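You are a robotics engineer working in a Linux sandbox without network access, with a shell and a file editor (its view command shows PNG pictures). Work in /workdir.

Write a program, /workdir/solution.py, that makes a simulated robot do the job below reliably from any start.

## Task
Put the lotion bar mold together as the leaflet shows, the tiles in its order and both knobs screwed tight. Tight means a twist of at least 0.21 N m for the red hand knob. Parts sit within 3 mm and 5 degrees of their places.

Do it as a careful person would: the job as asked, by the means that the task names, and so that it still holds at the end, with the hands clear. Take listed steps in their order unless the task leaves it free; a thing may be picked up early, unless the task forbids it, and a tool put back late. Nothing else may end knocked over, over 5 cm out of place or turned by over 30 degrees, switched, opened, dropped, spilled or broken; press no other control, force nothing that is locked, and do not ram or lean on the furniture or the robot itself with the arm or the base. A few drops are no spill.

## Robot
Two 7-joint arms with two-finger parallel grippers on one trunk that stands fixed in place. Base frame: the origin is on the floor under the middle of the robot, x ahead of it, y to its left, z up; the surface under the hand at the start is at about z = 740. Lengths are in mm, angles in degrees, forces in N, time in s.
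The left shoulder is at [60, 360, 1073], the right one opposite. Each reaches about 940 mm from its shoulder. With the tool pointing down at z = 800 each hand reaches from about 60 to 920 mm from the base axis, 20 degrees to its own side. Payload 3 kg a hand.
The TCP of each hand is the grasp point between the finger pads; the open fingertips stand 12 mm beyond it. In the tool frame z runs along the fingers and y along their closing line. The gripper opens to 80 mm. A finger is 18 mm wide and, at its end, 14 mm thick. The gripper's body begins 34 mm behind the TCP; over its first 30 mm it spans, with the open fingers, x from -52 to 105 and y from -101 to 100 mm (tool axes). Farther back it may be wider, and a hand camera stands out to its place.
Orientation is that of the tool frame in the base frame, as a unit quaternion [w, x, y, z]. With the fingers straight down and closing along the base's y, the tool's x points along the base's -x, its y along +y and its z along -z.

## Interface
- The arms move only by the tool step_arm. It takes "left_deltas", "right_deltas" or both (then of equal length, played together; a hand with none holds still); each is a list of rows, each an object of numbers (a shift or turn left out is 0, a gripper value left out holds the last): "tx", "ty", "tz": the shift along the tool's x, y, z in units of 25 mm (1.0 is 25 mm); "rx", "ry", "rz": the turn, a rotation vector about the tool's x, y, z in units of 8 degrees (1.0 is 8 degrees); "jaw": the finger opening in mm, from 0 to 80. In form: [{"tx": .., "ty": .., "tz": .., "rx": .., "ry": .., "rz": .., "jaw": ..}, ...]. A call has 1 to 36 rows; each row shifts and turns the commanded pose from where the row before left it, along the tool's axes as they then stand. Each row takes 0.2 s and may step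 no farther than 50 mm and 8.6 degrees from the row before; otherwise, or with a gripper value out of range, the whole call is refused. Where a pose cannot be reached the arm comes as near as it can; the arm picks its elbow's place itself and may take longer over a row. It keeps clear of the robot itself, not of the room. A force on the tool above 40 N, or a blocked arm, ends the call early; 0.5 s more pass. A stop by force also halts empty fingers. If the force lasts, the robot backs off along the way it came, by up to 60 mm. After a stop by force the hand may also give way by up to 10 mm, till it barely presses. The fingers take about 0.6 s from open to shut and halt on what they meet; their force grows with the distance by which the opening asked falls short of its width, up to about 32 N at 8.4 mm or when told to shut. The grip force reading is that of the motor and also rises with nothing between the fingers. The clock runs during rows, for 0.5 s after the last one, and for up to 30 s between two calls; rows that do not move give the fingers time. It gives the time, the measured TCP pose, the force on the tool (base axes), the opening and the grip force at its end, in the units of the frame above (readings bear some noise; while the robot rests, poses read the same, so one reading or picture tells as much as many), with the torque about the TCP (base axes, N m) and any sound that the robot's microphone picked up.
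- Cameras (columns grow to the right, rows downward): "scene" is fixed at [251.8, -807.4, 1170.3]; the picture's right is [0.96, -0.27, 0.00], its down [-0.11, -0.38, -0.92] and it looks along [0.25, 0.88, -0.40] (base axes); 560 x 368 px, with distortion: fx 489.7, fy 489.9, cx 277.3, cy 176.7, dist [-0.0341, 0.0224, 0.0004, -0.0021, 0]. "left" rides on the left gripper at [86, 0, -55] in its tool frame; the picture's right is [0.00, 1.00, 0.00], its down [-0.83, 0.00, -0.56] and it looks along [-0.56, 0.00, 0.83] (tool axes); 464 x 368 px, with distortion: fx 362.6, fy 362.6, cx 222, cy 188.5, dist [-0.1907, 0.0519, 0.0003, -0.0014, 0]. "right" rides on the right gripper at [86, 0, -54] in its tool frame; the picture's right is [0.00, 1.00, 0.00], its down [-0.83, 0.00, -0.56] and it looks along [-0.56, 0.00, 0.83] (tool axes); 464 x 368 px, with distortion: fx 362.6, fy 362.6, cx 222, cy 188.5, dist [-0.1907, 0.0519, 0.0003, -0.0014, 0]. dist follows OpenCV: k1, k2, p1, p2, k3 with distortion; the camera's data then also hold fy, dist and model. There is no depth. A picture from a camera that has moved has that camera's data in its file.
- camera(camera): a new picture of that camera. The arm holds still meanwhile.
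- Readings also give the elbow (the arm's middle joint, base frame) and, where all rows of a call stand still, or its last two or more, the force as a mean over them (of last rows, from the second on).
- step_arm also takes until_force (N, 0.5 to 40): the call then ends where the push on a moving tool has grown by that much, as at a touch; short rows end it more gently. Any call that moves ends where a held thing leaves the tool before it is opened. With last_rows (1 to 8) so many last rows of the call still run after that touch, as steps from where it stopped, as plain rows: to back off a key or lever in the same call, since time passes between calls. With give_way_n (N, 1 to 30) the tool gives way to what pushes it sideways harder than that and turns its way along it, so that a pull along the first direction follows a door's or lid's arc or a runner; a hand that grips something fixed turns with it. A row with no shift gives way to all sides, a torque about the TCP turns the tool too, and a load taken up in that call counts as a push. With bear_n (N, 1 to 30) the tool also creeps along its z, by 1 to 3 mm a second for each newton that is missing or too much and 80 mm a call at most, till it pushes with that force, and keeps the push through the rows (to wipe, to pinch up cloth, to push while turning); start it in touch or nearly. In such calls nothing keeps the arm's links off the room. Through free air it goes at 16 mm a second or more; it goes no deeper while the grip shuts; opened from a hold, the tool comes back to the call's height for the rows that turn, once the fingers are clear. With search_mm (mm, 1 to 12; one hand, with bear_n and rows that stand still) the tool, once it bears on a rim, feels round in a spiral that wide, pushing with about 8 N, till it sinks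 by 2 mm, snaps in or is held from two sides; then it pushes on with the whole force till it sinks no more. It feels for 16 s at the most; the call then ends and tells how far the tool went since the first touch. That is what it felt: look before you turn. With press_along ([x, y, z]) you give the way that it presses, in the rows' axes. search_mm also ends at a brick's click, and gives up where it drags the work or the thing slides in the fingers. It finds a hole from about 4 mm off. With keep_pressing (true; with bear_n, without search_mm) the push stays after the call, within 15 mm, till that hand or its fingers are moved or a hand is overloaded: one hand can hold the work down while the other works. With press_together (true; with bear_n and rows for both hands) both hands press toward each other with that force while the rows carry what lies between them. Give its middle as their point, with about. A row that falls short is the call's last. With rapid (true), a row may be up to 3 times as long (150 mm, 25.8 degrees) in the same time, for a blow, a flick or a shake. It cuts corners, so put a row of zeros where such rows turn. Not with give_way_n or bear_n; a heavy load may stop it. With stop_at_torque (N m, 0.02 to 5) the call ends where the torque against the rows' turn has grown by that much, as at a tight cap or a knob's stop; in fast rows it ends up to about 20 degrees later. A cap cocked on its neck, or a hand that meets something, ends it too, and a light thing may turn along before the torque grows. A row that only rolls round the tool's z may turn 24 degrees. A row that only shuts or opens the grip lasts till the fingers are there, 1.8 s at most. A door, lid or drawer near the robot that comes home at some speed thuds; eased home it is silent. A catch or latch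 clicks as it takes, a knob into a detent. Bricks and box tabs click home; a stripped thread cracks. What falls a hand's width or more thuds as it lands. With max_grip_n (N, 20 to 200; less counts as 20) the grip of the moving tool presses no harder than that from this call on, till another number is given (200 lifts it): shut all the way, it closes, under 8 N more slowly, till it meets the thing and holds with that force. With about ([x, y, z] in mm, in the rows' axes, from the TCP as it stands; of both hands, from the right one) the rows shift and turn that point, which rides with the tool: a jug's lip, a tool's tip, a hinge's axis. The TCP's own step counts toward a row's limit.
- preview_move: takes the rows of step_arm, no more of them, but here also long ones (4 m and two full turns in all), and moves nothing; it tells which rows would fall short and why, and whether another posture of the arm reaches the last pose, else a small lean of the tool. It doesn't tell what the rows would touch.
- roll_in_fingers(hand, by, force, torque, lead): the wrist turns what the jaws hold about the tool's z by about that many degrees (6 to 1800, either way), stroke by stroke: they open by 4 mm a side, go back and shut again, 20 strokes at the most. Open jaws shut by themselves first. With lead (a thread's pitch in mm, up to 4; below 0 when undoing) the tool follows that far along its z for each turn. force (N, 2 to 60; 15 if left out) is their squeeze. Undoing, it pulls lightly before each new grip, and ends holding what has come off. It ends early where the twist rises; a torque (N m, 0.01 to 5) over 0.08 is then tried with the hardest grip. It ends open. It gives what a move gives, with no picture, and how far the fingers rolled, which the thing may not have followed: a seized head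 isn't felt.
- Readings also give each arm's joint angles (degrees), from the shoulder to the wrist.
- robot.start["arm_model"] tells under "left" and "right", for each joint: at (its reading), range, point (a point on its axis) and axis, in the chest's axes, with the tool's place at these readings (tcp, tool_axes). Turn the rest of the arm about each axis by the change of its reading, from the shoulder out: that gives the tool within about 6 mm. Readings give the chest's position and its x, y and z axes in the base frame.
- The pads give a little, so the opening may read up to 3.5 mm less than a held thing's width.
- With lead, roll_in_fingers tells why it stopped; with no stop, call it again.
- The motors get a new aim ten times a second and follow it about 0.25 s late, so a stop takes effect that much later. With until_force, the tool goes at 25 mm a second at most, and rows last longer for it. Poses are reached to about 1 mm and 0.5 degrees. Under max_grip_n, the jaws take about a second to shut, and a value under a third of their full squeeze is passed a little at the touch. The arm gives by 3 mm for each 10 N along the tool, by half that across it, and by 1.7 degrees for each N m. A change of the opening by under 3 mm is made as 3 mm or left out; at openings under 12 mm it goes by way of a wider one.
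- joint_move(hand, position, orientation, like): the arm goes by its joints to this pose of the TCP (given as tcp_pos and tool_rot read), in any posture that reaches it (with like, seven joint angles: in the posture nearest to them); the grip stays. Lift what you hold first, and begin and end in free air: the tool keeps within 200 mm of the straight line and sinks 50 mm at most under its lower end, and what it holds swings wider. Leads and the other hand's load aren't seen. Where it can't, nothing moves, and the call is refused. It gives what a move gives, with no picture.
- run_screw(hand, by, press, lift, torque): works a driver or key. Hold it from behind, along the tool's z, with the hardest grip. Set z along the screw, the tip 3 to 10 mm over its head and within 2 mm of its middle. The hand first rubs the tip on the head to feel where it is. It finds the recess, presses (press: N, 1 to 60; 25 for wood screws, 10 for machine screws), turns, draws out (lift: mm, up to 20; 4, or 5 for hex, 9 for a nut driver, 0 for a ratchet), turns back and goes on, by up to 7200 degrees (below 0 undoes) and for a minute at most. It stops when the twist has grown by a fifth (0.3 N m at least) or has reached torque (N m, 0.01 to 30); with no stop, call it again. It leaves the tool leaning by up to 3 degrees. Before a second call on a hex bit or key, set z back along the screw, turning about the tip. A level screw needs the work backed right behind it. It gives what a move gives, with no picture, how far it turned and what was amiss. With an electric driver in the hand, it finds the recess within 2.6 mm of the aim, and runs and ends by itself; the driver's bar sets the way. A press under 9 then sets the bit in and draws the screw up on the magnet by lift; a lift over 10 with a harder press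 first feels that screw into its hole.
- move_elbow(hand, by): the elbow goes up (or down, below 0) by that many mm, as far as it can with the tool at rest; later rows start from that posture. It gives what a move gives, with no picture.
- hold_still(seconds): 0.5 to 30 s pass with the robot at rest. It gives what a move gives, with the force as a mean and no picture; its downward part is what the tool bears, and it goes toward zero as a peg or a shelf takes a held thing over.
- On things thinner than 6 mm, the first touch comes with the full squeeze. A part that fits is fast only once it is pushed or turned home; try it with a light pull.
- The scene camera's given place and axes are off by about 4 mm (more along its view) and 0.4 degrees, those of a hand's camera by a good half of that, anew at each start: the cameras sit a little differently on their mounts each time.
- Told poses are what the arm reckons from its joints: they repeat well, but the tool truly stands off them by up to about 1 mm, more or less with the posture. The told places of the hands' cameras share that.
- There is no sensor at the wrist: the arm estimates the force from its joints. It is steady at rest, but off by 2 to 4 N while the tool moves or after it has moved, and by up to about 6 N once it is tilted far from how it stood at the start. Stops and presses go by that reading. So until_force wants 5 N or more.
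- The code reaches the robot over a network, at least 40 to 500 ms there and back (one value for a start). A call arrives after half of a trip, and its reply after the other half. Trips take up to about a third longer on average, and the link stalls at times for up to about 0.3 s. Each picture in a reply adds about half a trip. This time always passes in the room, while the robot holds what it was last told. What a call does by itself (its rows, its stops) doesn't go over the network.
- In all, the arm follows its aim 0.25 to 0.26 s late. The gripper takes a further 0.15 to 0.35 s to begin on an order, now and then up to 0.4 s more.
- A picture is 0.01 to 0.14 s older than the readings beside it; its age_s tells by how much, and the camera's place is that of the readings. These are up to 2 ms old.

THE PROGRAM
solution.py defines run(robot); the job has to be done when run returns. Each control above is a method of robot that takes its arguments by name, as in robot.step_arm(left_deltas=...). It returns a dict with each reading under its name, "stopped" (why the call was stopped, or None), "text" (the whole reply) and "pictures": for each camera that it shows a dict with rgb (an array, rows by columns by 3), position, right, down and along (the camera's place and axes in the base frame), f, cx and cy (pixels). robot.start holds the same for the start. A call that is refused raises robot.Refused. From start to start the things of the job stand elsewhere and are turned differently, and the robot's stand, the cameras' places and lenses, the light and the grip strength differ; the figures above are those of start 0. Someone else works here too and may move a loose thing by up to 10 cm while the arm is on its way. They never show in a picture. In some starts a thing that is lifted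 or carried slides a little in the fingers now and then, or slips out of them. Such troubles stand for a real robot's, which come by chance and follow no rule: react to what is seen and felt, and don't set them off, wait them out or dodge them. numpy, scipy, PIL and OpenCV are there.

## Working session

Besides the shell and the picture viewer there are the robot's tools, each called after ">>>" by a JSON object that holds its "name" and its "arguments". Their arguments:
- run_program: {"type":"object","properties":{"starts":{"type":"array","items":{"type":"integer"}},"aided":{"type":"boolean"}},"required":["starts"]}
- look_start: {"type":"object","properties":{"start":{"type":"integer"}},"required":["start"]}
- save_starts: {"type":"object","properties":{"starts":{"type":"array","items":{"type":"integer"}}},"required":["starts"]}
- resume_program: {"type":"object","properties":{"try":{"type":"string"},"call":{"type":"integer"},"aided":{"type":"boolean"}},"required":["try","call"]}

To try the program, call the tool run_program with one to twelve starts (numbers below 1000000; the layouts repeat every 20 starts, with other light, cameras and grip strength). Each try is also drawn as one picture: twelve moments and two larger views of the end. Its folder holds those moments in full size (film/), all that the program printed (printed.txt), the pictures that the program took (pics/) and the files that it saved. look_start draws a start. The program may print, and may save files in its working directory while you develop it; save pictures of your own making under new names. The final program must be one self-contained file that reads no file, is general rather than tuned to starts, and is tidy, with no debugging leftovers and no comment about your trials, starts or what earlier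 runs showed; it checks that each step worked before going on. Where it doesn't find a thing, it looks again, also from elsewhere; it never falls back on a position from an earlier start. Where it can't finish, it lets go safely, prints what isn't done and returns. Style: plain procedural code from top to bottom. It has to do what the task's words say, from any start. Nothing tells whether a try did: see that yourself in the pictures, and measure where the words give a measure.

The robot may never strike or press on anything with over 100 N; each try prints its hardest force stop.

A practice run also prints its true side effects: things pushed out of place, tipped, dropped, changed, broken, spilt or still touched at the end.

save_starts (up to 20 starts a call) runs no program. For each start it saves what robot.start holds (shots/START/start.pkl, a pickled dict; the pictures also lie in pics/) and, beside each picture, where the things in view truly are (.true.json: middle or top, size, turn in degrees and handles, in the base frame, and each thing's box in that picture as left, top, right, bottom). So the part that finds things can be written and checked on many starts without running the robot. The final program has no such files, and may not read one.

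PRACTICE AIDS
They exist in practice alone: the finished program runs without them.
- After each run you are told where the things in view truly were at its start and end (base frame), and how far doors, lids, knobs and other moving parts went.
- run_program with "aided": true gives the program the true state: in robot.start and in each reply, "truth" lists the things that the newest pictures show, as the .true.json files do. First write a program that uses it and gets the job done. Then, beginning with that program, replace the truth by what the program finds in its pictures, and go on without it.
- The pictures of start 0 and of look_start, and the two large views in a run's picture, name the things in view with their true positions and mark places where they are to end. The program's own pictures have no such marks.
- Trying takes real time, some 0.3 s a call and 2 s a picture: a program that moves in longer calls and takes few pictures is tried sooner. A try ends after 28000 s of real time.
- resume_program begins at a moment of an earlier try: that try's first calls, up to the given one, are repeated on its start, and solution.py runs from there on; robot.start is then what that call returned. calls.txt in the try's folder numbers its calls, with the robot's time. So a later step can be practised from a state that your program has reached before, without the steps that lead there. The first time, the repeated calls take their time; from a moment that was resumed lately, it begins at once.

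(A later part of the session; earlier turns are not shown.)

```bash
cd /workdir && cat src/c_fit.py src/d_find.py
```

```text
# ---------------------------------------------------------------- pictures and edge fitting

MOUNT = shift(85.7, 0, -54.6) @ turn(y=-34.26) @ turn(z=90)
SLACK = 0.8


def make_view(picture, opening, mount, gain=1.0):
    """A hand camera's picture with the poses of the tool and the camera."""
    told = np.eye(4)
    told[:3, :3] = Rotation.from_matrix(np.c_[picture["right"], picture["down"], picture["along"]]).as_matrix()
    told[:3, 3] = picture["position"]
    tool = told @ inverse(MOUNT)
    rgb = np.asarray(picture["rgb"], np.float32)
    smooth = cv2.GaussianBlur(rgb, (0, 0), 0.7)
    hsv = cv2.cvtColor(smooth * np.float32(gain) / 255, cv2.COLOR_RGB2HSV)
    return {"picture": picture, "rgb": rgb, "smooth": smooth, "hsv": hsv, "tool": tool, "camera": tool @ mount,
            "opening": opening, "focal": np.array([picture["f"], picture["fy"]]),
            "centre": np.array([picture["cx"], picture["cy"]]), "dist": np.array(picture["dist"], float)}


def project(view, points):
    """Pixels of points; those that are out of sight come to lie far outside the picture."""
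    local = apply(inverse(view["camera"]), points)
    depth = np.maximum(local[..., 2], 1e-3)
    x, y = np.clip(local[..., 0] / depth, -1.5, 1.5), np.clip(local[..., 1] / depth, -1.5, 1.5)
    k1, k2, p1, p2, k3 = view["dist"]
    r2 = x * x + y * y
    radial = 1 + r2 * (k1 + r2 * (k2 + r2 * k3))
    bent = np.stack([x * radial + 2 * p1 * x * y + p2 * (r2 + 2 * x * x),
                     y * radial + p1 * (r2 + 2 * y * y) + 2 * p2 * x * y], -1)
    bent[local[..., 2] < 5] = 9
    return bent * view["focal"] + view["centre"]


def on_level(view, pixels, z):
    """Where the sight lines of pixels meet the level z."""
    matrix = np.array([[view["focal"][0], 0, view["centre"][0]], [0, view["focal"][1], view["centre"][1]], [0, 0, 1]])
    plain = cv2.undistortPoints(np.asarray(pixels, float).reshape(-1, 1, 2), matrix, view["dist"]).reshape(-1, 2)
    rays = np.c_[plain, np.ones(len(plain))] @ view["camera"][:3, :3].T
    eye = view["camera"][:3, 3]
    return eye + rays * ((z - eye[2]) / rays[:, 2:])


def in_picture(view, pixels, margin):
    height, width = view["rgb"].shape[:2]
    return ((pixels >= margin) & (pixels <= [width - 1 - margin, height - 1 - margin])).all(-1)


def sample(image, pixels):
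    """The image's values at an array of rows by columns of pixels."""
    pixels = pixels.astype(np.float32)
    return cv2.remap(image, pixels[..., 0], pixels[..., 1], cv2.INTER_LINEAR, borderMode=cv2.BORDER_REPLICATE)


def hidden(view, points, form, pose, grow):
    """Which points the shape at this pose hides from the camera."""
    back = inverse(pose)
    start = apply(back, points)
    way = apply(back, view["camera"][:3, 3]) - start
    way[np.abs(way) < 1e-9] = 1e-9
    covered = np.zeros(len(start), bool)
    for box in form["boxes"]:
        a, b = (box[:, 0] - grow - start) / way, (box[:, 1] + grow - start) / way
        enter, leave = np.minimum(a, b).max(1), np.maximum(a, b).min(1)
        covered |= (enter < leave) & (leave > 0) & (enter < 1)
    return covered


def in_sight(view, points, others, margin=3):
    """Which points lie in the picture, clear of the fingers and of the other (shape, pose) pairs."""
    clear = in_picture(view, project(view, points), margin)
    for form, pose in [(finger_shape(view["opening"]), view["tool"]), *others]:
        clear[clear] = ~hidden(view, points[clear], form, pose, 0.9)
    return clear


def edge_probes(view, form, pose, others, reach):
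    """Edge points in sight, how the pixel across the edge changes with them, and the contrast across."""
    points = apply(pose, form["points"])
    keep = in_sight(view, points, others, 4)
    keep[keep] = ~hidden(view, points[keep], form, pose, -0.05)
    sight = apply(inverse(pose), view["camera"][:3, 3]) - form["points"]
    keep &= ((form["facing"] * sight).sum(1) >= 0) & ((form["also"] * sight).sum(1) >= 0)
    points, along = points[keep], form["along"][keep] @ pose[:3, :3].T
    pixels = project(view, points)
    slope = np.stack([(project(view, points + 0.1 * axis) - pixels) / 0.1 for axis in np.eye(3)], -1)
    tangent = np.einsum("nij,nj->ni", slope, along)
    size = np.linalg.norm(tangent, axis=1)
    tangent /= np.maximum(size, 1e-9)[:, None]
    normal = tangent[:, ::-1] * [1, -1]
    offsets = np.arange(-reach - 0.5, reach + 0.6, 0.5)
    probes = {"points": points, "pixels": pixels, "slope": np.einsum("ni,nij->nj", normal, slope), "offsets": offsets[1:-1],
              "contrast": np.zeros((len(points), len(offsets) - 2))}
    if len(points):
        across = pixels[:, None] + offsets[:, None] * normal[:, None]
        colours = sum(sample(view["smooth"], across + t * tangent[:, None]) for t in (-1.2, 0, 1.2)) / 3
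        change = colours[:, 2:] - colours[:, :-2]
        grey = change.mean(-1)
        tint = np.linalg.norm(change - grey[..., None], axis=-1)
        probes["contrast"] = np.hypot(grey, 1.5 * tint) / (colours[:, 1:-1].mean(-1) + 40)
        probes["contrast"] *= (size > 0.25 * np.linalg.norm(slope[:, 0], axis=1))[:, None]
    return probes


def nearest_edges(probes, spread):
    """For each probe the offset in pixels of the edge that it sees best, and a weight."""
    contrast, offsets = probes["contrast"], probes["offsets"]
    middle = contrast[:, 1:-1]
    peak = (middle >= contrast[:, :-2]) & (middle > contrast[:, 2:]) & (middle > 0.015)
    score = peak * np.sqrt(middle) * np.exp(-0.5 * (offsets[1:-1] / spread) ** 2)
    best, rows = score.argmax(1), np.arange(len(contrast))
    before, at, after = contrast[rows, best], contrast[rows, best + 1], contrast[rows, best + 2]
    fine = np.clip(0.5 * (before - after) / np.minimum(before - 2 * at + after, -1e-9), -1, 1)
    return offsets[best + 1] + 0.5 * fine, peak[rows, best] * at ** 2 / (at ** 2 + 0.04 ** 2)


def pose_slopes(probes, frame):
    """Pixels across each edge for a mm of shift along, and a degree of turn about, the frame's axes."""
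    turning = np.radians(np.cross(probes["points"] - frame[:3, 3], probes["slope"]))
    return np.c_[probes["slope"] @ frame[:3, :3], turning @ frame[:3, :3]]


def best_step(views, form, pose, frame, others, search):
    """The step, of those up to search along the frame's axes, that lays most edges on edges."""
    slopes = np.abs(np.vstack([pose_slopes(edge_probes(view, form, pose, others, 1), frame) for view in views]))
    if len(slopes) < 10:
        return np.zeros(6)
    sway = np.percentile(slopes, 95, axis=0) * search
    counts = np.ceil(sway / 1.5)
    while np.prod(2 * counts + 1) > 12000:
        counts[counts.argmax()] -= 1
    steps = np.array(list(itertools.product(*[np.linspace(-s, s, 2 * int(n) + 1) * (n > 0)
                                               for s, n in zip(search, counts)])))
    coarseness = max(1.0, (sway / np.maximum(counts, 1)).max())
    reach = int(min(60, (slopes @ search).max())) + 2
    score = np.zeros(len(steps))
    for view in views:
        probes = edge_probes(view, form, pose, others, reach)
        value = ndimage.gaussian_filter1d(probes["contrast"] / (probes["contrast"] + 0.08), coarseness, axis=1)
        for row, slope in zip(value, pose_slopes(probes, frame)):
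            score += np.interp(steps @ slope, probes["offsets"], row)
    return steps[score.argmax()]


def stepped(pose, step):
    return pose @ shift(*step[:3]) @ turn(*step[3:])


def fit(views, form, guess, others, search, freedom, pivot=np.eye(4), slack=0.01):
    """The pose near guess at which the shape's edges lie on the pictures' edges, and the share that do.

    search and freedom are three shifts and three turns along the axes of pivot, a pose on the
    shape: how far to look, and how far the pose is likely to be from the guess. slack is how far
    each camera is likely to be from its told place; the pose is the one that the last view shows.
    """
    frame, back, drifts = guess @ pivot, inverse(pivot), np.zeros((len(views), 3))
    stiffness = 1 / np.r_[freedom, [slack] * drifts.size] ** 2
    if search is not None:
        frame = stepped(frame, best_step(views, form, guess, frame, others, np.array(search, float)))
    for spread in (3.0, 2.2, 1.6, 1.2, 1.0, 1.0):
        local = inverse(guess @ pivot) @ frame
        matrix, pull = np.diag(stiffness), -stiffness * np.r_[local[:3, 3], rotation_vector(local), drifts.ravel()]
        hits = []
        for view, drift, own in zip(views, drifts, np.eye(len(views))):
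            probes = edge_probes(view, form, shift(*drift) @ frame @ back, others, int(2 * spread) + 1)
            offset, weight = nearest_edges(probes, spread)
            hits += list((np.abs(offset) < 1.0) & (weight > 0.3))
            weight = 0.1 * weight / (1 + (2 * offset / spread) ** 2) ** 2
            slopes = np.c_[pose_slopes(probes, shift(*drift) @ frame), np.kron(own, probes["slope"])]
            matrix = matrix + slopes.T @ (slopes * weight[:, None])
            pull = pull + slopes.T @ (weight * offset)
        if len(hits) < 12:
            return guess, 0.0
        step = np.linalg.solve(matrix, pull)
        frame, drifts = stepped(frame, step[:6]), drifts + step[6:].reshape(-1, 3)
    return shift(*drifts[-1]) @ frame @ back, float(np.mean(hits))


def camera_mount(views):
    """Where the camera truly sits on the hand, from pictures of its own open fingers."""
    alone = [dict(view, tool=shift(z=-1000), camera=MOUNT) for view in views]
    seen, share = fit(alone, finger_marks(views[0]["opening"]), np.eye(4), (), search=(8, 8, 8, 0, 0, 0),
                      freedom=(9, 9, 9, 0.33, 0.33, 0.33))
    return inverse(seen) @ MOUNT if share > 0.5 else None


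# ---------------------------------------------------------------- finding things by their colours

TABLE = 740.0
BOARD_TOP = TABLE + 10
CELL = 2.0
FIELD = np.stack(np.meshgrid(np.arange(260, 940, CELL), np.arange(-540, 720, CELL), indexing="ij"), -1)

# hue, its tolerance, least and most saturation
COLOURS = {"yellow": (51, 14, 0.45, 1), "orange": (20, 8, 0.53, 1), "pink": (330, 19, 0.17, 0.55),
           "purple": (266, 24, 0.22, 1), "green": (131, 28, 0.22, 1), "red": (1, 11, 0.3, 1),
           "teal": (184, 16, 0.25, 1), "blue": (212, 11, 0.22, 0.7), "wood": (31, 10, 0.18, 0.6),
           "pale": (0, 180, 0, 0.21), "dark": (0, 180, 0, 0.25)}
TILE_COLOURS = ("yellow", "orange", "pink", "purple", "green")
ROW_LEVEL, ROW_PITCH = TABLE + 42, 25.0
RESTS = {"base": [(shift(), (300, 100), 20)], "frame": [(shift(z=8), (296, 78), 16)], "wall": [(shift(), (236, 8), 44)],
         "end": [(shift(), (92, 8), 38)], "divider": [(shift(), (92, 4), 38)], "tile": [(shift(z=-5), (54, 34), 7)],
         "knob": [(shift(z=-5), (26, 26), 10)]}


def white_balance(views):
    """Gains that turn the pictures' nearly grey pixels grey and even out their brightness."""
    pixels = np.vstack([view["smooth"][::4, ::4].reshape(-1, 3) for view in views])
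    brightness = np.median(pixels.max(1)) / 150
    pixels = pixels[(pixels.min(1) > 60) & (pixels.max(1) < 245)]
    gain = np.ones(3)
    for limit in (0.2, 0.12, 0.08):
        balanced = pixels * gain
        grey = pixels[np.ptp(balanced, axis=1) < limit * balanced.max(1)]
        if len(grey) > 100:
            gain = np.median(grey.mean(1, keepdims=True) / grey, axis=0)
    return gain / brightness


def colour_map(view, colour):
    """How well each pixel goes with a colour, from 0 to 1."""
    hue, saturation, value = np.moveaxis(view["hsv"], -1, 0)
    middle, tolerance, least, most = COLOURS[colour]
    inside = (np.abs(wrapped(hue - middle)) <= tolerance) & (saturation >= least) & (saturation <= most)
    return np.float32(inside * {"pale": value, "dark": np.clip(2.8 - 5 * value, 0, 1)}.get(colour, 1))


def overhead(views, colour, z, others):
    """A map of the field at the level z: how well each cell goes with a colour."""
    points = np.dstack([FIELD, np.full(FIELD.shape[:2], z)])
    total, weight = np.zeros((2, *FIELD.shape[:2]), np.float32)
    for view in views:
        eye = view["camera"][:3, 3]
        below = eye + (points[::3, ::3] - eye) * (eye[2] - TABLE) / (eye[2] - z)
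        seen = in_sight(view, below.reshape(-1, 3), others).reshape(below.shape[:2])
        seen = ndimage.binary_erosion(seen).repeat(3, 0).repeat(3, 1)[:len(points), :points.shape[1]]
        nearness = seen * (300 / np.linalg.norm(points - eye, axis=-1)) ** 4
        total += nearness * sample(colour_map(view, colour), project(view, points))
        weight += nearness
    return total / np.maximum(weight, 1e-6)


def rectangles(picture, size, window, count):
    """The best places (score, x, y, yaw) of a rectangle, less its window, that stands out in a map."""
    inner, hole = (tuple(int(side / CELL) // 2 * 2 + 1 for side in sides) for sides in (size, window))
    outer = (inner[0] + 6, inner[1] + 6)
    rows, columns = np.nonzero(picture > 0.1)
    if not len(rows):
        return []
    middle = np.array([rows.min() + rows.max(), columns.min() + columns.max()]) / 2
    half = int(np.hypot(np.ptp(rows), np.ptp(columns)) / 2) + 8
    reach, places = np.array(outer) * 2 // 3, []
    for yaw in np.arange(0, 180, np.clip(400 / size[0], 2, 10)):
        axes = turn(z=yaw)[:2, :2]
        warp = np.c_[axes, middle - axes @ [half, half]]
        turned = cv2.warpAffine(picture, warp[::-1], (2 * half, 2 * half), flags=cv2.INTER_LINEAR | cv2.WARP_INVERSE_MAP)
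        whole, face, gap = (cv2.boxFilter(turned, -1, sides, normalize=False) for sides in (outer, inner, hole))
        area = float(np.prod(inner) - np.prod(hole))
        score = (face - gap) / area - (whole - face + gap) / float(np.prod(outer) - area)
        for _ in range(count):
            _, best, _, peak = cv2.minMaxLoc(score)
            places.append((best, *(FIELD[0, 0] + CELL * (warp @ (*peak, 1))), yaw))
            cv2.rectangle(score, peak - reach, peak + reach, 0, -1)
    kept = []
    for place in sorted(places, reverse=True):
        offsets = [turn(z=-other[3])[:2, :2] @ np.subtract(place[1:3], other[1:3]) for other in kept]
        if place[0] > 0.08 and all((np.abs(offset) > np.add(size, 16) / 2).any() for offset in offsets):
            kept.append(place)
    return kept[:count]


def colour_share(views, kind, colour, pose, others):
    """The share of a part's body that shows its colour, where it is in sight."""
    points = apply(pose, SHAPES[kind]["inner"][::1 + len(SHAPES[kind]["inner"]) // 400])
    shown = [sample(colour_map(view, colour), project(view, points)[None])[0][in_sight(view, points, others)] > 0
             for view in views]
    shown = np.concatenate(shown)
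    return shown.mean() if len(shown) > 10 else 0.0


def find_board(views):
    blue = ndimage.binary_opening(overhead(views, "blue", BOARD_TOP, ()) > 0.5, iterations=2)
    labels, count = ndimage.label(ndimage.binary_dilation(blue, iterations=8))
    if count == 0:
        return None
    largest = labels == 1 + np.bincount(labels.ravel())[1:].argmax()
    (x, y), (first, second), yaw = cv2.minAreaRect(np.float32(FIELD[blue & largest]))
    return flat_pose(x, y, BOARD_TOP, yaw + 90 * (second > first))


def read_leaflet(views):
    """The leaflet's pose, and the tiles' colours from left to right in its picture from above."""
    for view in views:
        spots = []
        for colour in TILE_COLOURS:
            _, _, stats, centres = cv2.connectedComponentsWithStats(np.uint8(colour_map(view, colour)))
            large = 1 + np.argsort(-stats[1:, cv2.CC_STAT_AREA])[:5]
            spots.append([(*on_level(view, centres[i], ROW_LEVEL)[0], colour) for i in large
                          if stats[i, cv2.CC_STAT_AREA] > 60 and in_picture(view, centres[i], 22)])
        for row in itertools.product(*spots):
            row = sorted(row, key=lambda spot: -spot[1])
            places = np.array([spot[:3] for spot in row])
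            step = (places[4] - places[0]) / 4
            if abs(length(step) - ROW_PITCH) < 3 and np.abs(np.diff(places, axis=0) - step).max() < 4:
                pose = flat_pose(*places.mean(0), np.degrees(np.arctan2(step[1], step[0])))
                return pose @ turn(x=60) @ shift(-102, -49, 0), [spot[3] for spot in row]
    return None, None


def find_parts(views, kind, colour, count, others):
    """The poses of up to count parts of a kind, the likeliest first."""
    found = []
    for rest, size, top in RESTS[kind]:
        picture = overhead(views, colour, BOARD_TOP + top, others)
        for score, x, y, yaw in rectangles(picture, size, (200, 54) if kind == "frame" else (0, 0), count + 3):
            pose, share = fit(views, SHAPES[kind], flat_pose(x, y, BOARD_TOP, yaw) @ rest, others,
                              search=(6, 6, 12, 0, 0, 0), freedom=(5, 5, 5, 1, 1, 3))
            if kind in ("tile", "knob"):
                likely = score > 0.55 or (score > 0.35 and share > 0.55)
            else:
                likely = share > 0.48
            if likely and colour_share(views, kind, colour, pose, others) > 0.6:
                found.append((score * share, pose))
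    return [pose for _, pose in sorted(found, key=lambda pair: -pair[0])[:count]]


def find_fallen(views, kind, colour, count, others):
    """The poses of up to count plates that lie or lean, the likeliest first."""
    (size, _, height), found = PLATES[kind], []
    for _, x, y, yaw in rectangles(overhead(views, colour, BOARD_TOP + 10, others), (size, height), (0, 0), count + 4):
        for flip, roll in itertools.product((0, 180), (60, 90, 120)):
            guess = flat_pose(x, y, BOARD_TOP + 8 + abs(roll - 90) / 5, yaw + flip) @ turn(x=roll) @ shift(z=-height / 2)
            pose, share = fit(views, SHAPES[kind], guess, others, (6, 12, 6, 0, 0, 900 / size), (5, 5, 5, 10, 10, 10),
                              shift(z=height / 2), SLACK)
            if share > 0.58 and colour_share(views, kind, colour, pose, others) > 0.7:
                found.append((share, pose))
    kept = []
    for _, pose in sorted(found, key=lambda pair: -pair[0]):
        if all(length(apply(pose, (0, 0, height / 2)) - apply(other, (0, 0, height / 2))) > 20 for other in kept):
            kept.append(pose)
    return kept[:count]
```

```bash
cd /workdir && cat src/e_arm.py src/f_room.py src/g_grip.py
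```

```text
# ---------------------------------------------------------------- moving an arm
# An arm's poses are kept as its camera reckons them; "aim" is the pose last commanded.

DOWN = turn(y=180)
SIDE = {"left": 1, "right": -1}
OPEN = 80.0


def tool_pose(x, y, z, yaw=0.0, tilt=0.0):
    """Fingers down. At yaw 0 the camera is on the robot's side; tilt raises it."""
    return flat_pose(x, y, z, yaw) @ turn(y=tilt) @ DOWN


def take_reading(arm, reply):
    hand = arm["hand"]
    w, x, y, z = reply[hand + "_tool_rot"]
    arm["pose"] = shift(*(reply[hand + "_tcp_pos"] + arm["offset"]))
    arm["pose"][:3, :3] = Rotation.from_quat([x, y, z, w]).as_matrix()
    arm["opening"], arm["force"] = reply[hand + "_width"], np.array(reply[hand + "_ft_force"])
    arm["joints"], arm["stopped"] = reply[hand + "_joint angles"], reply["stopped"]


def new_arm(robot, hand):
    told = make_view(robot.start["pictures"][hand], OPEN, MOUNT)["tool"][:3, 3]
    arm = {"robot": robot, "hand": hand, "offset": told - robot.start[hand + "_tcp_pos"], "mount": MOUNT,
           "gain": 1.0, "load": None, "held": None}
    take_reading(arm, robot.start)
    arm["aim"] = arm["pose"]
    return arm


def between(start, goal, pace):
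    """Poses from start to goal, at most pace mm and 8 degrees apart."""
    step = difference(goal, start)
    count = max(1, int(np.ceil(max(length(step[:3]) / pace, length(step[3:]) / 8))))
    return [nudged(start, step * (i + 1) / count) for i in range(count)]


def rows_through(poses):
    rows = []
    for here, there in zip(poses, poses[1:]):
        local = inverse(here) @ there
        values = np.r_[local[:3, 3] / 25, rotation_vector(local) / 8]
        rows.append(dict(zip(("tx", "ty", "tz", "rx", "ry", "rz"), values.tolist())))
    return rows


def move(arm, *path, jaw=None, pace=40.0, rest=1, **options):
    """Sets the fingers, moves through the poses, then rests for some rows. Tells whether the tool got there."""
    poses = [arm["aim"]] * (1 if jaw is None else 2)
    for goal in path:
        if not np.allclose(goal, poses[-1]):
            poses += between(poses[-1], goal, pace)
    rows = rows_through(poses) + [{} for _ in range(max(rest, len(poses) == 1))]
    if jaw is not None:
        rows[0] = {"jaw": float(jaw)}
    for first in range(0, len(rows), 36):
        take_reading(arm, arm["robot"].step_arm(**{arm["hand"] + "_deltas": rows[first:first + 36]}, **options))
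        miss = difference(arm["pose"], poses[min(first + 36, len(poses) - 1)])
        if arm["stopped"] or length(miss[:3]) > 6 or length(miss[3:]) > 3:
            arm["aim"] = arm["pose"]
            return False
    arm["aim"] = nudged(poses[-1], 0.5 * miss)
    return True


def look(arm):
    picture = arm["robot"].camera(camera=arm["hand"])["pictures"][arm["hand"]]
    return make_view(picture, arm["opening"], arm["mount"], arm["gain"])


# ---------------------------------------------------------------- reach and room for the hand

FLOOR, HOVER, HIGH = TABLE + 72, TABLE + 110, TABLE + 220
UPPER_ARM, FOREARM, REACH = 327.0, 393.0, 700.0


def skin(box, spacing):
    """Points on the faces of a box."""
    axes = [np.linspace(low, high, 2 + int((high - low) // spacing)) for low, high in np.reshape(box, (3, 2))]
    points = np.stack(np.meshgrid(*axes), -1).reshape(-1, 3)
    return points[((points == points.min(0)) | (points == points.max(0))).any(1)]


FINGER = np.vstack([skin((-9, 9, 0, 14.5, -6, FINGERTIP), 3)]
                   + [skin((-10, 10, 6, 16 + 0.66 * (-6 - z), z, z + 1), 4) for z in (-10, -14, -18, -22, -28)])
PALM = np.vstack([skin((-22, 22, -101, 101, -70, -34), 7), skin((-53, -22, -40, 40, -70, -44), 7),
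                  skin((22, 112, -25, 25, -70, -50), 7), skin((-60, 112, -101, 101, -130, -70), 20),
                  skin((-60, 60, -60, 60, -260, -130), 20)])


def hand_points(opening):
    finger = FINGER + (0, opening / 2, 0)
    return np.vstack([finger, finger * (1, -1, 1), PALM])


def room(points, others):
    """The least distance, up to 30 mm, from points to the table and the other (shape, pose) pairs."""
    least = min(30.0, points[:, 2].min() - TABLE)
    for form, pose in others:
        local, boxes = apply(inverse(pose), points), form["boxes"]
        near = local[((local > boxes[:, :, 0].min(0) - 30) & (local < boxes[:, :, 1].max(0) + 30)).all(1), None]
        if len(near):
            out = np.maximum(boxes[:, :, 0] - near, near - boxes[:, :, 1])
            least = min(least, (np.linalg.norm(np.maximum(out, 0), axis=2) + np.minimum(out.max(2), 0)).min())
    return least


def bearing(hand, tool):
    """The direction from the shoulder in which the wrist is at the middle of its range."""
    return np.degrees(np.arctan2(tool[1, 3] - 360 * SIDE[hand], tool[0, 3] - 60)) - 45 * SIDE[hand]


def wrist_turn(hand, tool, about=0.0):
    """How far the wrist is turned from the middle of its range."""
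    return about + wrapped(np.degrees(np.arctan2(-tool[0, 1], tool[1, 1])) - bearing(hand, tool) - about)


def cross(a, b):
    return np.array([a[1] * b[2] - a[2] * b[1], a[2] * b[0] - a[0] * b[2], a[0] * b[1] - a[1] * b[0]])


def posture(hand, tool):
    """How far the arm stretches to hold the tool at a pose with its elbow up, and about which joint angles it has."""
    side, fingers = SIDE[hand], tool[:3, 2]
    flange = tool[:3, 3] - 207 * fingers - (60, 360 * side, 1073)
    forearm = flange * (1, 1, 0) - (0, 0, 300)
    for _ in range(3):
        hinge = cross(forearm, fingers)
        hinge /= max(length(hinge), 1e-9)
        wrist = flange - 88 * cross(hinge, -fingers)
        stretch, azimuth = length(wrist), np.arctan2(wrist[1], wrist[0])
        rise = np.arcsin(wrist[2] / stretch)
        upper, lower = (np.arccos(np.clip((stretch ** 2 + a * a - b * b) / (2 * stretch * a), -1, 1))
                        for a, b in ((UPPER_ARM, FOREARM), (FOREARM, UPPER_ARM)))
        drop = lower - rise + 0.21
        forearm = np.array([np.cos(drop) * np.cos(azimuth), np.cos(drop) * np.sin(azimuth), -np.sin(drop)])
    level = np.array([-np.sin(azimuth), np.cos(azimuth), 0])
    joints = [-side * azimuth, 1.315 - rise - upper, 0, upper + lower + 0.467,
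              -side * np.arctan2(cross(level, hinge) @ forearm, level @ hinge), np.arccos(np.clip(forearm @ fingers, -1, 1)),
              side * np.arctan2(cross(tool[:3, 1], hinge) @ fingers, tool[:3, 1] @ hinge)]
    joints = np.degrees(joints)
    joints[6] = wrapped(joints[6] + 45) - 45
    return stretch, joints


def effort(hand, tool):
    """A cost for holding the tool at a pose: infinite out of reach, where the strain passes 1."""
    stretch, joints = posture(hand, tool)
    strain = max(0.0, (stretch - REACH) / 60 + 1, (joints[0] - 40) / 17, (joints[3] - 155) / 15,
                 (abs(joints[4]) - 20) / 50, (abs(joints[6] + 45) - 90) / 60)
    return np.inf if strain > 1 else 3 * strain ** 2 + abs(joints[6] + 45) / 90


def obstacles(things, *but):
    return [(SHAPES[thing["kind"]], thing["pose"]) for thing in things if not any(thing is one for one in but)]


def raised(pose, z):
    return shift(z=max(0.0, z - pose[2, 3])) @ pose


def route(job, arm, goal):
    """The lowest way to goal that keeps hand and load clear and the wrist within its range."""
    points = hand_points(arm["opening"])[::4]
    if arm["load"]:
        points = np.vstack([points, apply(arm["held"], SHAPES[arm["load"]["kind"]]["points"][::4])])
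    others = obstacles(job["things"], arm["load"])
    lowest = FLOOR - min((points @ pose[2, :3]).min() for pose in (arm["aim"], goal))
    best = (-np.inf,)
    for back, rise in itertools.product((0, 60, 120, 180), (0, 25, 50, 100)):
        first, last = raised(arm["aim"], lowest + rise), raised(goal, lowest + rise)
        yaws = [bearing(arm["hand"], pose) + wrist_turn(arm["hand"], pose, about)
                for pose, about in ((first, SIDE[arm["hand"]] * (arm["joints"][6] + 45)), (last, 0))]
        middle = nudged(first, np.r_[last[:3, 3] - first[:3, 3], 0, 0, yaws[1] - yaws[0]] / 2)
        way = [first, *([shift(-back) @ pose for pose in (first, middle, last)] if back else [middle]), last]
        space = min(room(apply(pose, points), others) for a, b in zip(way, way[1:]) for pose in between(a, b, 20))
        best = max(best, (space, way), key=lambda pair: pair[0])
        if space > 16:
            break
    return best[1] + [goal]


def swing(arm, goal):
    """Rises, and goes by the joints to high over goal, which also brings the elbow back over the arm's line."""
    hand, goal = arm["hand"], raised(goal, HIGH)
    if arm["aim"][2, 3] < HIGH - 10:
        move(arm, raised(arm["aim"], HIGH), rest=0)
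    x, y, z, w = Rotation.from_matrix(goal[:3, :3]).as_quat().tolist()
    try:
        take_reading(arm, arm["robot"].joint_move(hand=hand, position=(goal[:3, 3] - arm["offset"]).tolist(),
                                                  orientation=[w, x, y, z], like=posture(hand, goal)[1].tolist()))
    except arm["robot"].Refused:
        return
    arm["aim"] = arm["pose"]


def go(job, arm, goal):
    if arm["load"] is None and (max(arm["pose"][2, 3], goal[2, 3]) > HIGH + 40 or abs(arm["joints"][2]) > 30):
        swing(arm, goal)
    return move(arm, *route(job, arm, goal))


def park(job, arm):
    rest = tool_pose(400, 380 * SIDE[arm["hand"]], 1060)
    if length(difference(arm["pose"], rest)[:3]) > 20:
        go(job, arm, rest)


def travel(job, arm, goal, jaw=None):
    """Takes the other arm out of the way unless it holds something, and this one to goal; there it sets the fingers."""
    for other in job["arms"]:
        if other is not arm and other["load"] is None:
            park(job, other)
    return go(job, arm, goal) and (jaw is None or abs(arm["opening"] - jaw) < 3 or move(arm, jaw=jaw))


# ---------------------------------------------------------------- choosing a grip
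# A grip is the tool's pose in the part's frame.

# the middle of a pair of faces with y across them, their distance, and half their sides
PINCHES = {"tile": [(shift(z=6) @ turn(z=90), 54, (17, 6)), (shift(z=6), 34, (27, 6))],
           "wall": [(shift(z=22), 8, (118, 22))], "end": [(shift(z=19), 8, (46, 19))],
           "divider": [(shift(z=19), 4, (46, 19))], "frame": [(shift(0, y, 4), 12, (100, 4)) for y in (-33, 33)],
           "knob": [(shift(z=12) @ turn(z=a), 32, (8, 5)) for a in range(0, 180, 30)]}
# along the tool's x, the best first: the camera has to see a tile's far edge and the end of the frame's window
OFFSETS = {"tile": (-2, 2, -6, 6, -10, 12, -16), "wall": (0,), "end": (0, -16, 16), "divider": (0, -8, 8), "frame": (36,),
           "knob": (0, -4, 4)}
PAD = np.array([(x, 0, z) for x in np.linspace(-8, 8, 5) for z in np.arange(-7.75, FINGERTIP, 0.5)])
TIP = np.array([(x, 0, FINGERTIP) for x in (-9, 9)])
PICK_GAP, RELEASE_GAP = 11.0, 6.0
HAND_OVER = (480, 0, TABLE + 260)


def bottom(kind, pose):
    return apply(pose, SHAPES[kind]["points"])[:, 2].min()


def grips(part):
    """Grips that the part offers as it lies, each with its cost, the cheapest first."""
    kind, found = part["kind"], []
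    ground = bottom(kind, part["pose"])
    for (pinch, width, half), flip, angle in itertools.product(PINCHES[kind], (0, 180), np.arange(0, 360, 7.5)):
        square = turn(z=flip) @ turn(y=angle) @ DOWN
        tool = part["pose"] @ pinch @ square
        tilt = 180 - lean(tool)
        if abs(tool[2, 1]) > 0.5 or tilt > 58:
            continue
        for offset, back in itertools.product(OFFSETS[kind], np.arange(-3.75, half[1] + 16, 1.5)):
            local = square @ shift(offset, 0, -back)
            grip = pinch @ local
            touching = (np.abs(apply(local, PAD)[:, ::2]) < half).all(1)
            cover = touching.mean() * 360 / (4 * min(half[0], 9) * min(half[1], 10))
            if cover > 0.3 and apply(part["pose"] @ grip, TIP)[:, 2].min() > ground + 1:
                cost = 9 * (1 - cover) + abs(offset - OFFSETS[kind][0]) / 8 + tilt / 10 - back / 20
                found.append({"cost": cost, "grip": grip, "width": width})
    return sorted(found, key=lambda one: one["cost"])


def crowding(tool, opening, others):
    """A cost for the hand's nearness to other things: infinite where it would touch."""
    space = room(apply(shift(z=2) @ tool, hand_points(min(opening, OPEN))), others)
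    return np.inf if space < 0.8 else max(0.0, 4 - space) ** 2 / 2


def seat_plan(job, part, seat, limit):
    """The cheapest way, under limit, to take the part to its seat in one grip."""
    others, best = obstacles(job["things"], part), {"cost": limit}
    seats = [seat @ turn(z=a) for a in range(0, 360, 30 if part["kind"] == "knob" else 180)]
    for one in grips(part):
        if one["cost"] >= best["cost"]:
            break
        if lean(one["grip"]) < (160 if part["kind"] == "knob" else 145):
            continue
        start, near = part["pose"] @ one["grip"], None
        for arm, turned in itertools.product(job["arms"], seats):
            end = job["base"]["pose"] @ turned @ one["grip"]
            cost = one["cost"] + effort(arm["hand"], start) + effort(arm["hand"], end) + part["trouble"][arm["hand"]]
            if cost < best["cost"] and near is None:
                near = crowding(start, one["width"] + PICK_GAP, others)
            if cost < best["cost"] and cost + near < best["cost"]:
                cost += near + crowding(end, one["width"] + RELEASE_GAP, others)
                if cost < best["cost"]:
                    best = dict(one, cost=cost, arm=arm, part=part, seat=turned)
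    return best if "arm" in best else None


def hand_over_plan(job, part, seat):
    """The cheapest way to pinch a fallen plate by its edges near one end, for the other hand to take by its faces."""
    (_, thickness, height), others, plans = PLATES[part["kind"]], obstacles(job["things"], part), []
    for about, (giver, taker), flip in itertools.product((turn(), turn(z=180)), itertools.permutations(job["arms"]), (0, 180)):
        face, side = np.sign((part["pose"] @ about)[2, 1]), SIDE[giver["hand"]]
        grip = about @ shift(40, face * (FINGERTIP - thickness / 2 - 0.3), height / 2) @ turn(x=90 * face)
        take = about @ shift(-8, 0, height - 6) @ turn(y=-30) @ turn(x=180)
        upright = flat_pose(*HAND_OVER, 22 * side if face == side else 180) @ about
        start, finish = part["pose"] @ grip, job["base"]["pose"] @ seat @ turn(z=flip) @ take
        cost = (effort(giver["hand"], start) + crowding(start, height + PICK_GAP, others) + part["trouble"][giver["hand"]]
                + effort(taker["hand"], finish) + crowding(finish, thickness + RELEASE_GAP, others) + 3 * (face == side))
        then = {"arm": taker, "part": part, "grip": take, "width": thickness, "seat": seat @ turn(z=flip)}
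        plans.append({"cost": cost, "arm": giver, "part": part, "grip": grip, "width": height, "seat": None,
                      "shown": upright @ grip, "then": then})
    best = min(plans, key=lambda plan: plan["cost"])
    return best if best["cost"] < np.inf else None


def laid_down(kind, grip, tilt, level):
    """The tool's pose over the origin, at yaw 0, when the part that it holds touches the level."""
    tool = tool_pose(0, 0, 0, 0, tilt)
    return shift(z=level - bottom(kind, tool @ inverse(grip))) @ tool


def regrip_plan(job, part):
    """The cheapest way to set the part down on a free spot, upright or at least a quarter turn nearer to it."""
    kind, others, best = part["kind"], obstacles(job["things"], part), {"cost": np.inf}
    wanted = 90 if lean(part["pose"]) > 135 else 0
    for one in grips(part):
        if one["cost"] >= best["cost"]:
            break
        start, points = part["pose"] @ one["grip"], hand_points(one["width"])
        cost, arm = min(((effort(arm["hand"], start) + part["trouble"][arm["hand"]], arm) for arm in job["arms"]),
                        key=lambda pair: pair[0])
        ends = []
        for tilt in np.arange(-40, 61, 2.5):
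            tool = laid_down(kind, one["grip"], tilt, 0)
            if (points @ tool[2, :3]).min() + tool[2, 3] > 2:
                ends.append(((lean(tool @ inverse(one["grip"])) - wanted) ** 2 / (10 if wanted else 20), tilt))
        short, tilt = min(ends, default=(np.inf, 0))
        cost += one["cost"] + short
        if cost < best["cost"]:
            cost += crowding(start, one["width"] + PICK_GAP, others)
        if cost < best["cost"]:
            best = dict(one, cost=cost, arm=arm, part=part, seat=None, tilt=tilt)
    return best if "arm" in best else None


def free_spot(job, arm, tilt):
    """The tool's pose at which the load stands on the board, with room around both."""
    part, grip = arm["load"], inverse(arm["held"])
    others = obstacles([thing for thing in job["things"] if thing is not job["board"]], part)
    tool = laid_down(part["kind"], grip, tilt, BOARD_TOP)
    x, y = (tool @ arm["held"])[:2, 3]
    halo, spots = skin((-40, 40, -40, 40, BOARD_TOP + 3, BOARD_TOP + 3), 8) + (0, 0, 100), []
    for u, v in itertools.product(range(-280, 281, 20), range(-110, 111, 20)):
        place = shift(*apply(job["board"]["pose"], (u, v, 0))[:2])
        space = room(apply(place, halo), [(form, shift(z=100) @ pose) for form, pose in others])
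        for yaw in range(0, 360, 30):
            goal = place @ turn(z=yaw) @ shift(-x, -y) @ tool
            distance = length(place[:2, 3] - part["pose"][:2, 3])
            spots.append(((30 - space) / 3 + effort(arm["hand"], goal) + distance / 150, goal))
    points = np.vstack([hand_points(OPEN), apply(arm["held"], SHAPES[part["kind"]]["inner"])])
    spots.sort(key=lambda spot: spot[0])
    return next((goal for cost, goal in spots if cost < np.inf and room(apply(goal, points), others) > 9), None)


def vacant_stand(job, part):
    """The nearest stand for a part of this kind that no other part is in or on, or None."""
    def distance(one, other):
        return length(difference(one["pose"], other["pose"])[:2])
    rest = [thing for thing in job["things"] if thing["colour"] and thing is not part]
    stands = [thing for thing in job["things"] if thing["kind"] == part["kind"] + " stand"
              and all(distance(thing, other) > 40 for other in rest)]
    return min(stands, key=lambda stand: distance(stand, part), default=None)
```

```bash
cd /workdir && cat src/h_measure.py
```

```text
# ---------------------------------------------------------------- surveying and measuring

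STOCK = (("base", "wood", 1), ("frame", "dark", 1), ("wall", "pale", 2), ("end", "teal", 2), ("divider", "pale", 4),
         ("knob", "red", 2), *(("tile", colour, 1) for colour in TILE_COLOURS))
LOOKOUTS = {"left": ((430, 290, 1110, 28), (530, 420, 1110, 28), (530, 160, 1110, 28), (560, 130, 1060, 5), (560, 380, 1060, 5)),
            "right": ((430, -110, 1110, 28), (530, -240, 1110, 28), (530, 20, 1110, 28), (560, 50, 1060, 5), (560, -200, 1060, 5))}
LIES = {"tile": [turn(x=a) @ turn(z=b) for a, b in ((0, 0), (18, 0), (-18, 0), (18, 90), (-18, 90), (90, 0), (90, 90))],
        "knob": [turn(x=a) @ turn(z=b) for a in (0, 52, 90, 180) for b in (0, 30)]}
MIDDLE = {"tile": (0, 0, 6), "knob": (0, 0, 11)}
# how far over its seat a part begins to engage
ENTRY = {"tile": 5, "wall": 6, "end": 38, "divider": 38, "frame": 21, "knob": 13}


def new_thing(kind, pose, colour=None):
    return {"kind": kind, "pose": pose, "colour": colour, "seat": None, "inspected": kind not in MIDDLE,
            "trouble": {"left": 0.0, "right": 0.5}}


def seated(job):
    return [thing for thing in job["things"] if thing["seat"] is not None]


def loose(job, kind, colour):
    return [thing for thing in job["things"] if (thing["kind"], thing["colour"]) == (kind, colour) and thing["seat"] is None]


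def mold_shape(job, but=None):
    return joined([(SHAPES[thing["kind"]], thing["seat"]) for thing in seated(job) if thing is not but])


def move_mold(job, pose):
    for thing in seated(job):
        thing["pose"] = pose @ thing["seat"]


def overview(job):
    """Pictures of the whole table from both hands; each round takes them from other places."""
    views, angle = [], 2.4 * job["rounds"]
    aside = shift(50 * np.sin(angle), 50 * np.cos(angle) - 50, 0)
    for arm in job["arms"]:
        own = []
        for x, y, z, tilt in LOOKOUTS[arm["hand"]]:
            travel(job, arm, aside @ tool_pose(x, y, z, 25 * np.sin(angle), tilt), jaw=OPEN)
            own.append(look(arm))
        if arm["mount"] is MOUNT:
            arm["mount"], arm["gain"] = camera_mount(own), white_balance(own)
        views += [make_view(view["picture"], view["opening"], arm["mount"], arm["gain"]) for view in own]
    job["rounds"] += 1
    return views


def stripe_in_front(views, pose):
    """The base's pose, turned so that its red stripe lies at its -y."""
    def redness(turned):
        points = apply(turned, [(x, -46, BASE_TOP) for x in range(-90, 91, 5)])
        return sum((sample(colour_map(view, "red"), project(view, points)[None])[0] * in_sight(view, points, ())).sum()
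                   for view in views)
    return max((pose, pose @ turn(z=180)), key=redness)


def find_scene(job, views):
    """Finds the leaflet, the board and the base. Tells whether all three were found."""
    leaflet, job["order"] = read_leaflet(views)
    board = find_board(views)
    bases = find_parts(views, "base", "wood", 1, [] if leaflet is None else [(SHAPES["leaflet"], leaflet)])
    if leaflet is None or board is None or not bases:
        return False
    job["board"], job["base"] = new_thing("board", board), new_thing("base", stripe_in_front(views, bases[0]))
    job["base"]["seat"] = np.eye(4)
    job["things"] = [new_thing("leaflet", leaflet), job["board"], job["base"]]
    return True


def find_loose(job, views):
    """Forgets the loose parts and finds them anew."""
    job["things"] = [thing for thing in job["things"] if thing["colour"] is None or thing["seat"] is not None]
    for kind, colour, count in STOCK[1:]:
        count -= sum((thing["kind"], thing["colour"]) == (kind, colour) for thing in seated(job))
        others = obstacles([thing for thing in job["things"] if thing["kind"] in ("leaflet", "base", "wall")
                            or thing["seat"] is not None])
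        poses = find_parts(views, kind, colour, count, others) if count else []
        if kind in PLATES:
            poses = [flat_pose(*pose[:2, 3], job["base"]["pose"][2, 3], heading(pose))
                     if abs(pose[2, 3] - BOARD_TOP) < 6 else pose for pose in poses]
        if kind + " stand" in SHAPES:
            stands = [thing["pose"] for thing in job["things"] if thing["kind"] == kind + " stand"]
            job["things"] += [new_thing(kind + " stand", pose) for pose in poses if len(stands) < count
                              and all(length(difference(pose, stand)[:2]) > 25 for stand in stands)]
        if kind in PLATES and len(poses) < count:
            poses += find_fallen(views, kind, colour, count - len(poses), others + [(SHAPES[kind], pose) for pose in poses])
        job["things"] += [new_thing(kind, pose, colour) for pose in poses]


def viewpoints(job, arm, target, distance):
    """Two tool poses from which the camera sees the target from different sides."""
    others, points, poses = obstacles(job["things"]), hand_points(OPEN)[::3], []
    for yaw, tilt in itertools.product(range(0, 360, 15), (0, 15)):
        tool = tool_pose(0, 0, 0, yaw, tilt)
        camera = tool @ MOUNT
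        tool[:3, 3] = target - distance * camera[:3, 2] - camera[:3, 3]
        eye = {"camera": tool @ MOUNT}
        blocked = any(hidden(eye, target[None] + (0, 0, 12), form, pose, 0)[0] and length(pose[:3, 3] - target) > 25
                      for form, pose in others)
        if room(apply(tool, points), others) > 20:
            poses.append((effort(arm["hand"], tool) + tilt / 15 + 3 * blocked, yaw, tool))
    pairs = [(a[0] + b[0], a[2], b[2]) for a, b in itertools.combinations(poses, 2) if abs(wrapped(a[1] - b[1])) >= 75]
    return min(pairs, key=lambda pair: pair[0], default=(np.inf,))


def look_around(job, target, distance):
    """Pictures of the target from two sides, by the empty hand that gets there best."""
    ways = [(viewpoints(job, arm, target, distance), arm) for arm in job["arms"] if arm["load"] is None]
    (cost, *poses), arm = min(ways, key=lambda pair: pair[0][0] + (pair[1]["pose"][2, 3] > HIGH + 40))
    views = []
    for pose in sorted(poses, key=lambda pose: length(difference(pose, arm["pose"])[3:])) if cost < np.inf else ():
        travel(job, arm, pose, jaw=OPEN)
        views.append(look(arm))
    return views


def measure_mold(job):
    """Measures the base and what sits on it from close by. Tells whether it was there."""
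    base = job["base"]
    views = look_around(job, apply(base["pose"], (0, 0, BASE_TOP)), 260)
    if not views:
        return False
    pose, share = fit(views, mold_shape(job), base["pose"], obstacles(job["things"], *seated(job)),
                      search=(8, 8, 4, 0, 0, 3), freedom=(5, 5, 5, 0.3, 0.3, 3))
    if share > 0.45:
        move_mold(job, pose)
    return share > 0.45


def blob(view, colour, point, reach):
    """The patch of a colour that lies nearest to a point, or None if there is none within reach."""
    mask = cv2.morphologyEx(np.uint8(colour_map(view, colour) > 0), cv2.MORPH_CLOSE, np.ones((3, 3)))
    _, labels, stats, centres = cv2.connectedComponentsWithStats(cv2.morphologyEx(mask, cv2.MORPH_OPEN, np.ones((3, 3))))
    scale = view["focal"][0] / length(point - view["camera"][:3, 3])
    distances = np.linalg.norm(centres - project(view, point[None]), axis=1) / scale
    distances[(stats[:, cv2.CC_STAT_AREA] < 150 * scale ** 2) | (np.arange(len(stats)) == 0)] = np.inf
    return labels == distances.argmin() if distances.min() < reach else None


def overlap(views, masks, kind, pose):
    """How well the part's outline at this pose covers the patches: the shared area over the joint area."""
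    shares = []
    for view, mask in zip(views, masks):
        corners = cv2.convexHull(np.int32(16 * project(view, apply(pose, SHAPES[kind]["points"]))))
        drawn = cv2.fillConvexPoly(np.zeros(mask.shape, np.uint8), corners, 1, shift=4) > 0
        shares.append(np.count_nonzero(drawn & mask) / np.count_nonzero(drawn | mask))
    return np.mean(shares)


def hole_shows(views, pose):
    """Above 0 where a knob's dark hole shows as it should at this pose, below 0 where it is missing."""
    votes = []
    for view in views:
        sight = apply(inverse(pose), view["camera"][:3, 3])
        hole, ring = (sample(view["smooth"][..., 0], project(view, apply(pose, circle(0, 0, 0, radius, 16)[0][:, :3]))[None]).mean()
                      for radius in (2.2, 6.7))
        votes.append(np.clip(5 * (0.85 - hole / ring), -1, 1) * (sight[2] < -0.4 * length(sight)))
    return np.mean(votes)


def lying_pose(views, kind, colour, near, others):
    """The pose of a tile or knob near a point, whichever way up it lies, or None."""
    masks = [blob(view, colour, near, 45) for view in views]
    if not views or any(mask is None for mask in masks):
        return None
    matrix, pull = 0.001 * np.eye(3), 0.001 * near
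    for view, mask in zip(views, masks):
        eye = view["camera"][:3, 3]
        ray = on_level(view, np.argwhere(mask).mean(0)[::-1], TABLE)[0] - eye
        across = np.eye(3) - np.outer(ray, ray) / (ray @ ray)
        matrix, pull = matrix + across, pull + across @ eye
    middle = np.linalg.solve(matrix, pull)
    results = []
    for rest in LIES[kind]:
        guesses = [shift(*middle) @ turn(z=yaw) @ rest @ inverse(shift(*MIDDLE[kind])) for yaw in range(0, 360, 10)]
        guess = max(guesses, key=lambda pose: overlap(views, masks, kind, pose))
        pose, share = fit(views, SHAPES[kind], guess, others, (2, 2, 2, 0, 0, 6), (4, 4, 4, 10, 10, 10), slack=SLACK)
        hole = hole_shows(views, pose) if kind == "knob" else 0
        results.append((share + 2 * overlap(views, masks, kind, pose) + 0.3 * hole, pose))
    score, pose = max(results, key=lambda result: result[0])
    if lean(pose) < (4 if kind == "tile" else 9):
        pose = flat_pose(*pose[:3, 3], heading(pose))
    return pose if score > 1.9 else None


def inspect(job, part):
    """Looks closely at how a tile or knob lies. Tells whether it was there."""
    near = apply(part["pose"], MIDDLE[part["kind"]])
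    pose = lying_pose(look_around(job, near, 200), part["kind"], part["colour"], near, obstacles(job["things"], part))
    if pose is not None:
        part["pose"], part["inspected"] = pose, True
    return pose is not None


def remeasure(job, views, part, reach):
    """Corrects a resting part's pose, as far as it is free to lie otherwise. Tells whether it was there."""
    others, tilt = obstacles(job["things"], part), 2 if lean(part["pose"]) > 2 else 0.15
    rise = 3.5 if tilt > 1 or part["kind"] in MIDDLE else 0.8
    level = turn(*rotation_vector(inverse(part["pose"]))) @ turn(z=heading(part["pose"]))
    pose, share = fit(views, SHAPES[part["kind"]], part["pose"], others, search=(reach, reach, rise, 0, 0, reach / 2),
                      freedom=(reach, reach, rise, tilt, tilt, reach), pivot=level, slack=SLACK)
    there = (share > (0.3 if part["kind"] == "knob" else 0.5)
             and colour_share(views, part["kind"], part["colour"], pose, others) > 0.6)
    if there:
        part["pose"] = pose
    return there


def measure_load(arm, views):
    """Corrects the held part's pose in the hand: as gripped, slid, or slid and turned. Tells whether it is there."""
    part, pads, results = arm["load"], inverse(arm["held"]) @ shift(z=5), []
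    in_hand = [dict(view, tool=np.eye(4), camera=arm["mount"]) for view in views]
    for handicap, search, (x, z, pitch) in ((0, None, (0.6, 0.6, 0.4)), (0.1, (0, 0, 10, 0, 0, 0), (0.6, 6, 0.4)),
                                            (0.18, (2, 0, 10, 0, 12, 0), (1.5, 6, 8))):
        pose, share = fit(in_hand, SHAPES[part["kind"]], arm["held"], (), search, (x, 0.25, z, 0.15, pitch, 0.15), pads)
        results.append((share * colour_share(in_hand, part["kind"], part["colour"], pose, ()) - handicap, pose))
    score, pose = max(results, key=lambda result: result[0])
    if score > 0.2:
        part["pose"], arm["held"] = views[-1]["tool"] @ pose, pose
    return score > 0.2


def mold_in_view(job, views, but=None):
    """The base's pose as these pictures show it, or None."""
    form, others = mold_shape(job, but), obstacles(job["things"], *(thing for thing in seated(job) if thing is not but))
    pose, share = None, 0.0
    for enough, search in ((1, None), (1, (5, 5, 2, 0, 0, 1)), (0.52, (12, 12, 0, 0, 0, 5))):
        if share < enough:
            found = fit(views, form, job["base"]["pose"], others, search, freedom=(4, 4, 1, 0.2, 0.2, 2))
            pose, share = max((pose, share), found, key=lambda result: result[1])
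    if share < 0.38:
        return None
    step = difference(pose, job["base"]["pose"])
    move_mold(job, nudged(job["base"]["pose"], step * (1, 1, 0, 0, 0, 1)))
    return pose


def misfit(job, views, part, seat):
    """The pose of a part that is in or over its seat, in the seat's frame, or None."""
    part["pose"] = job["base"]["pose"] @ seat
    mold = mold_in_view(job, views, part) if views else None
    if mold is None:
        return None
    knob, half, results = part["kind"] == "knob", ENTRY[part["kind"]] / 2, []
    starts = ((3 * knob, None, 0.05), (half, (3, 3, half + 2, 0, 0 if knob else 4, 0), 0))
    for (height, search, favour), yaw in itertools.product(starts, (-20, 0, 20) if knob else (0,)):
        pose, share = fit(views, SHAPES[part["kind"]], mold @ seat @ flat_pose(0, 0, height, yaw),
                          obstacles(job["things"], part), search, freedom=(2, 2, 3, 2, 2, 8 if knob else 2))
        results.append((share + favour, pose))
    share, part["pose"] = max(results, key=lambda result: result[0])
    return inverse(mold @ seat) @ part["pose"] if share > 0.45 else None
```

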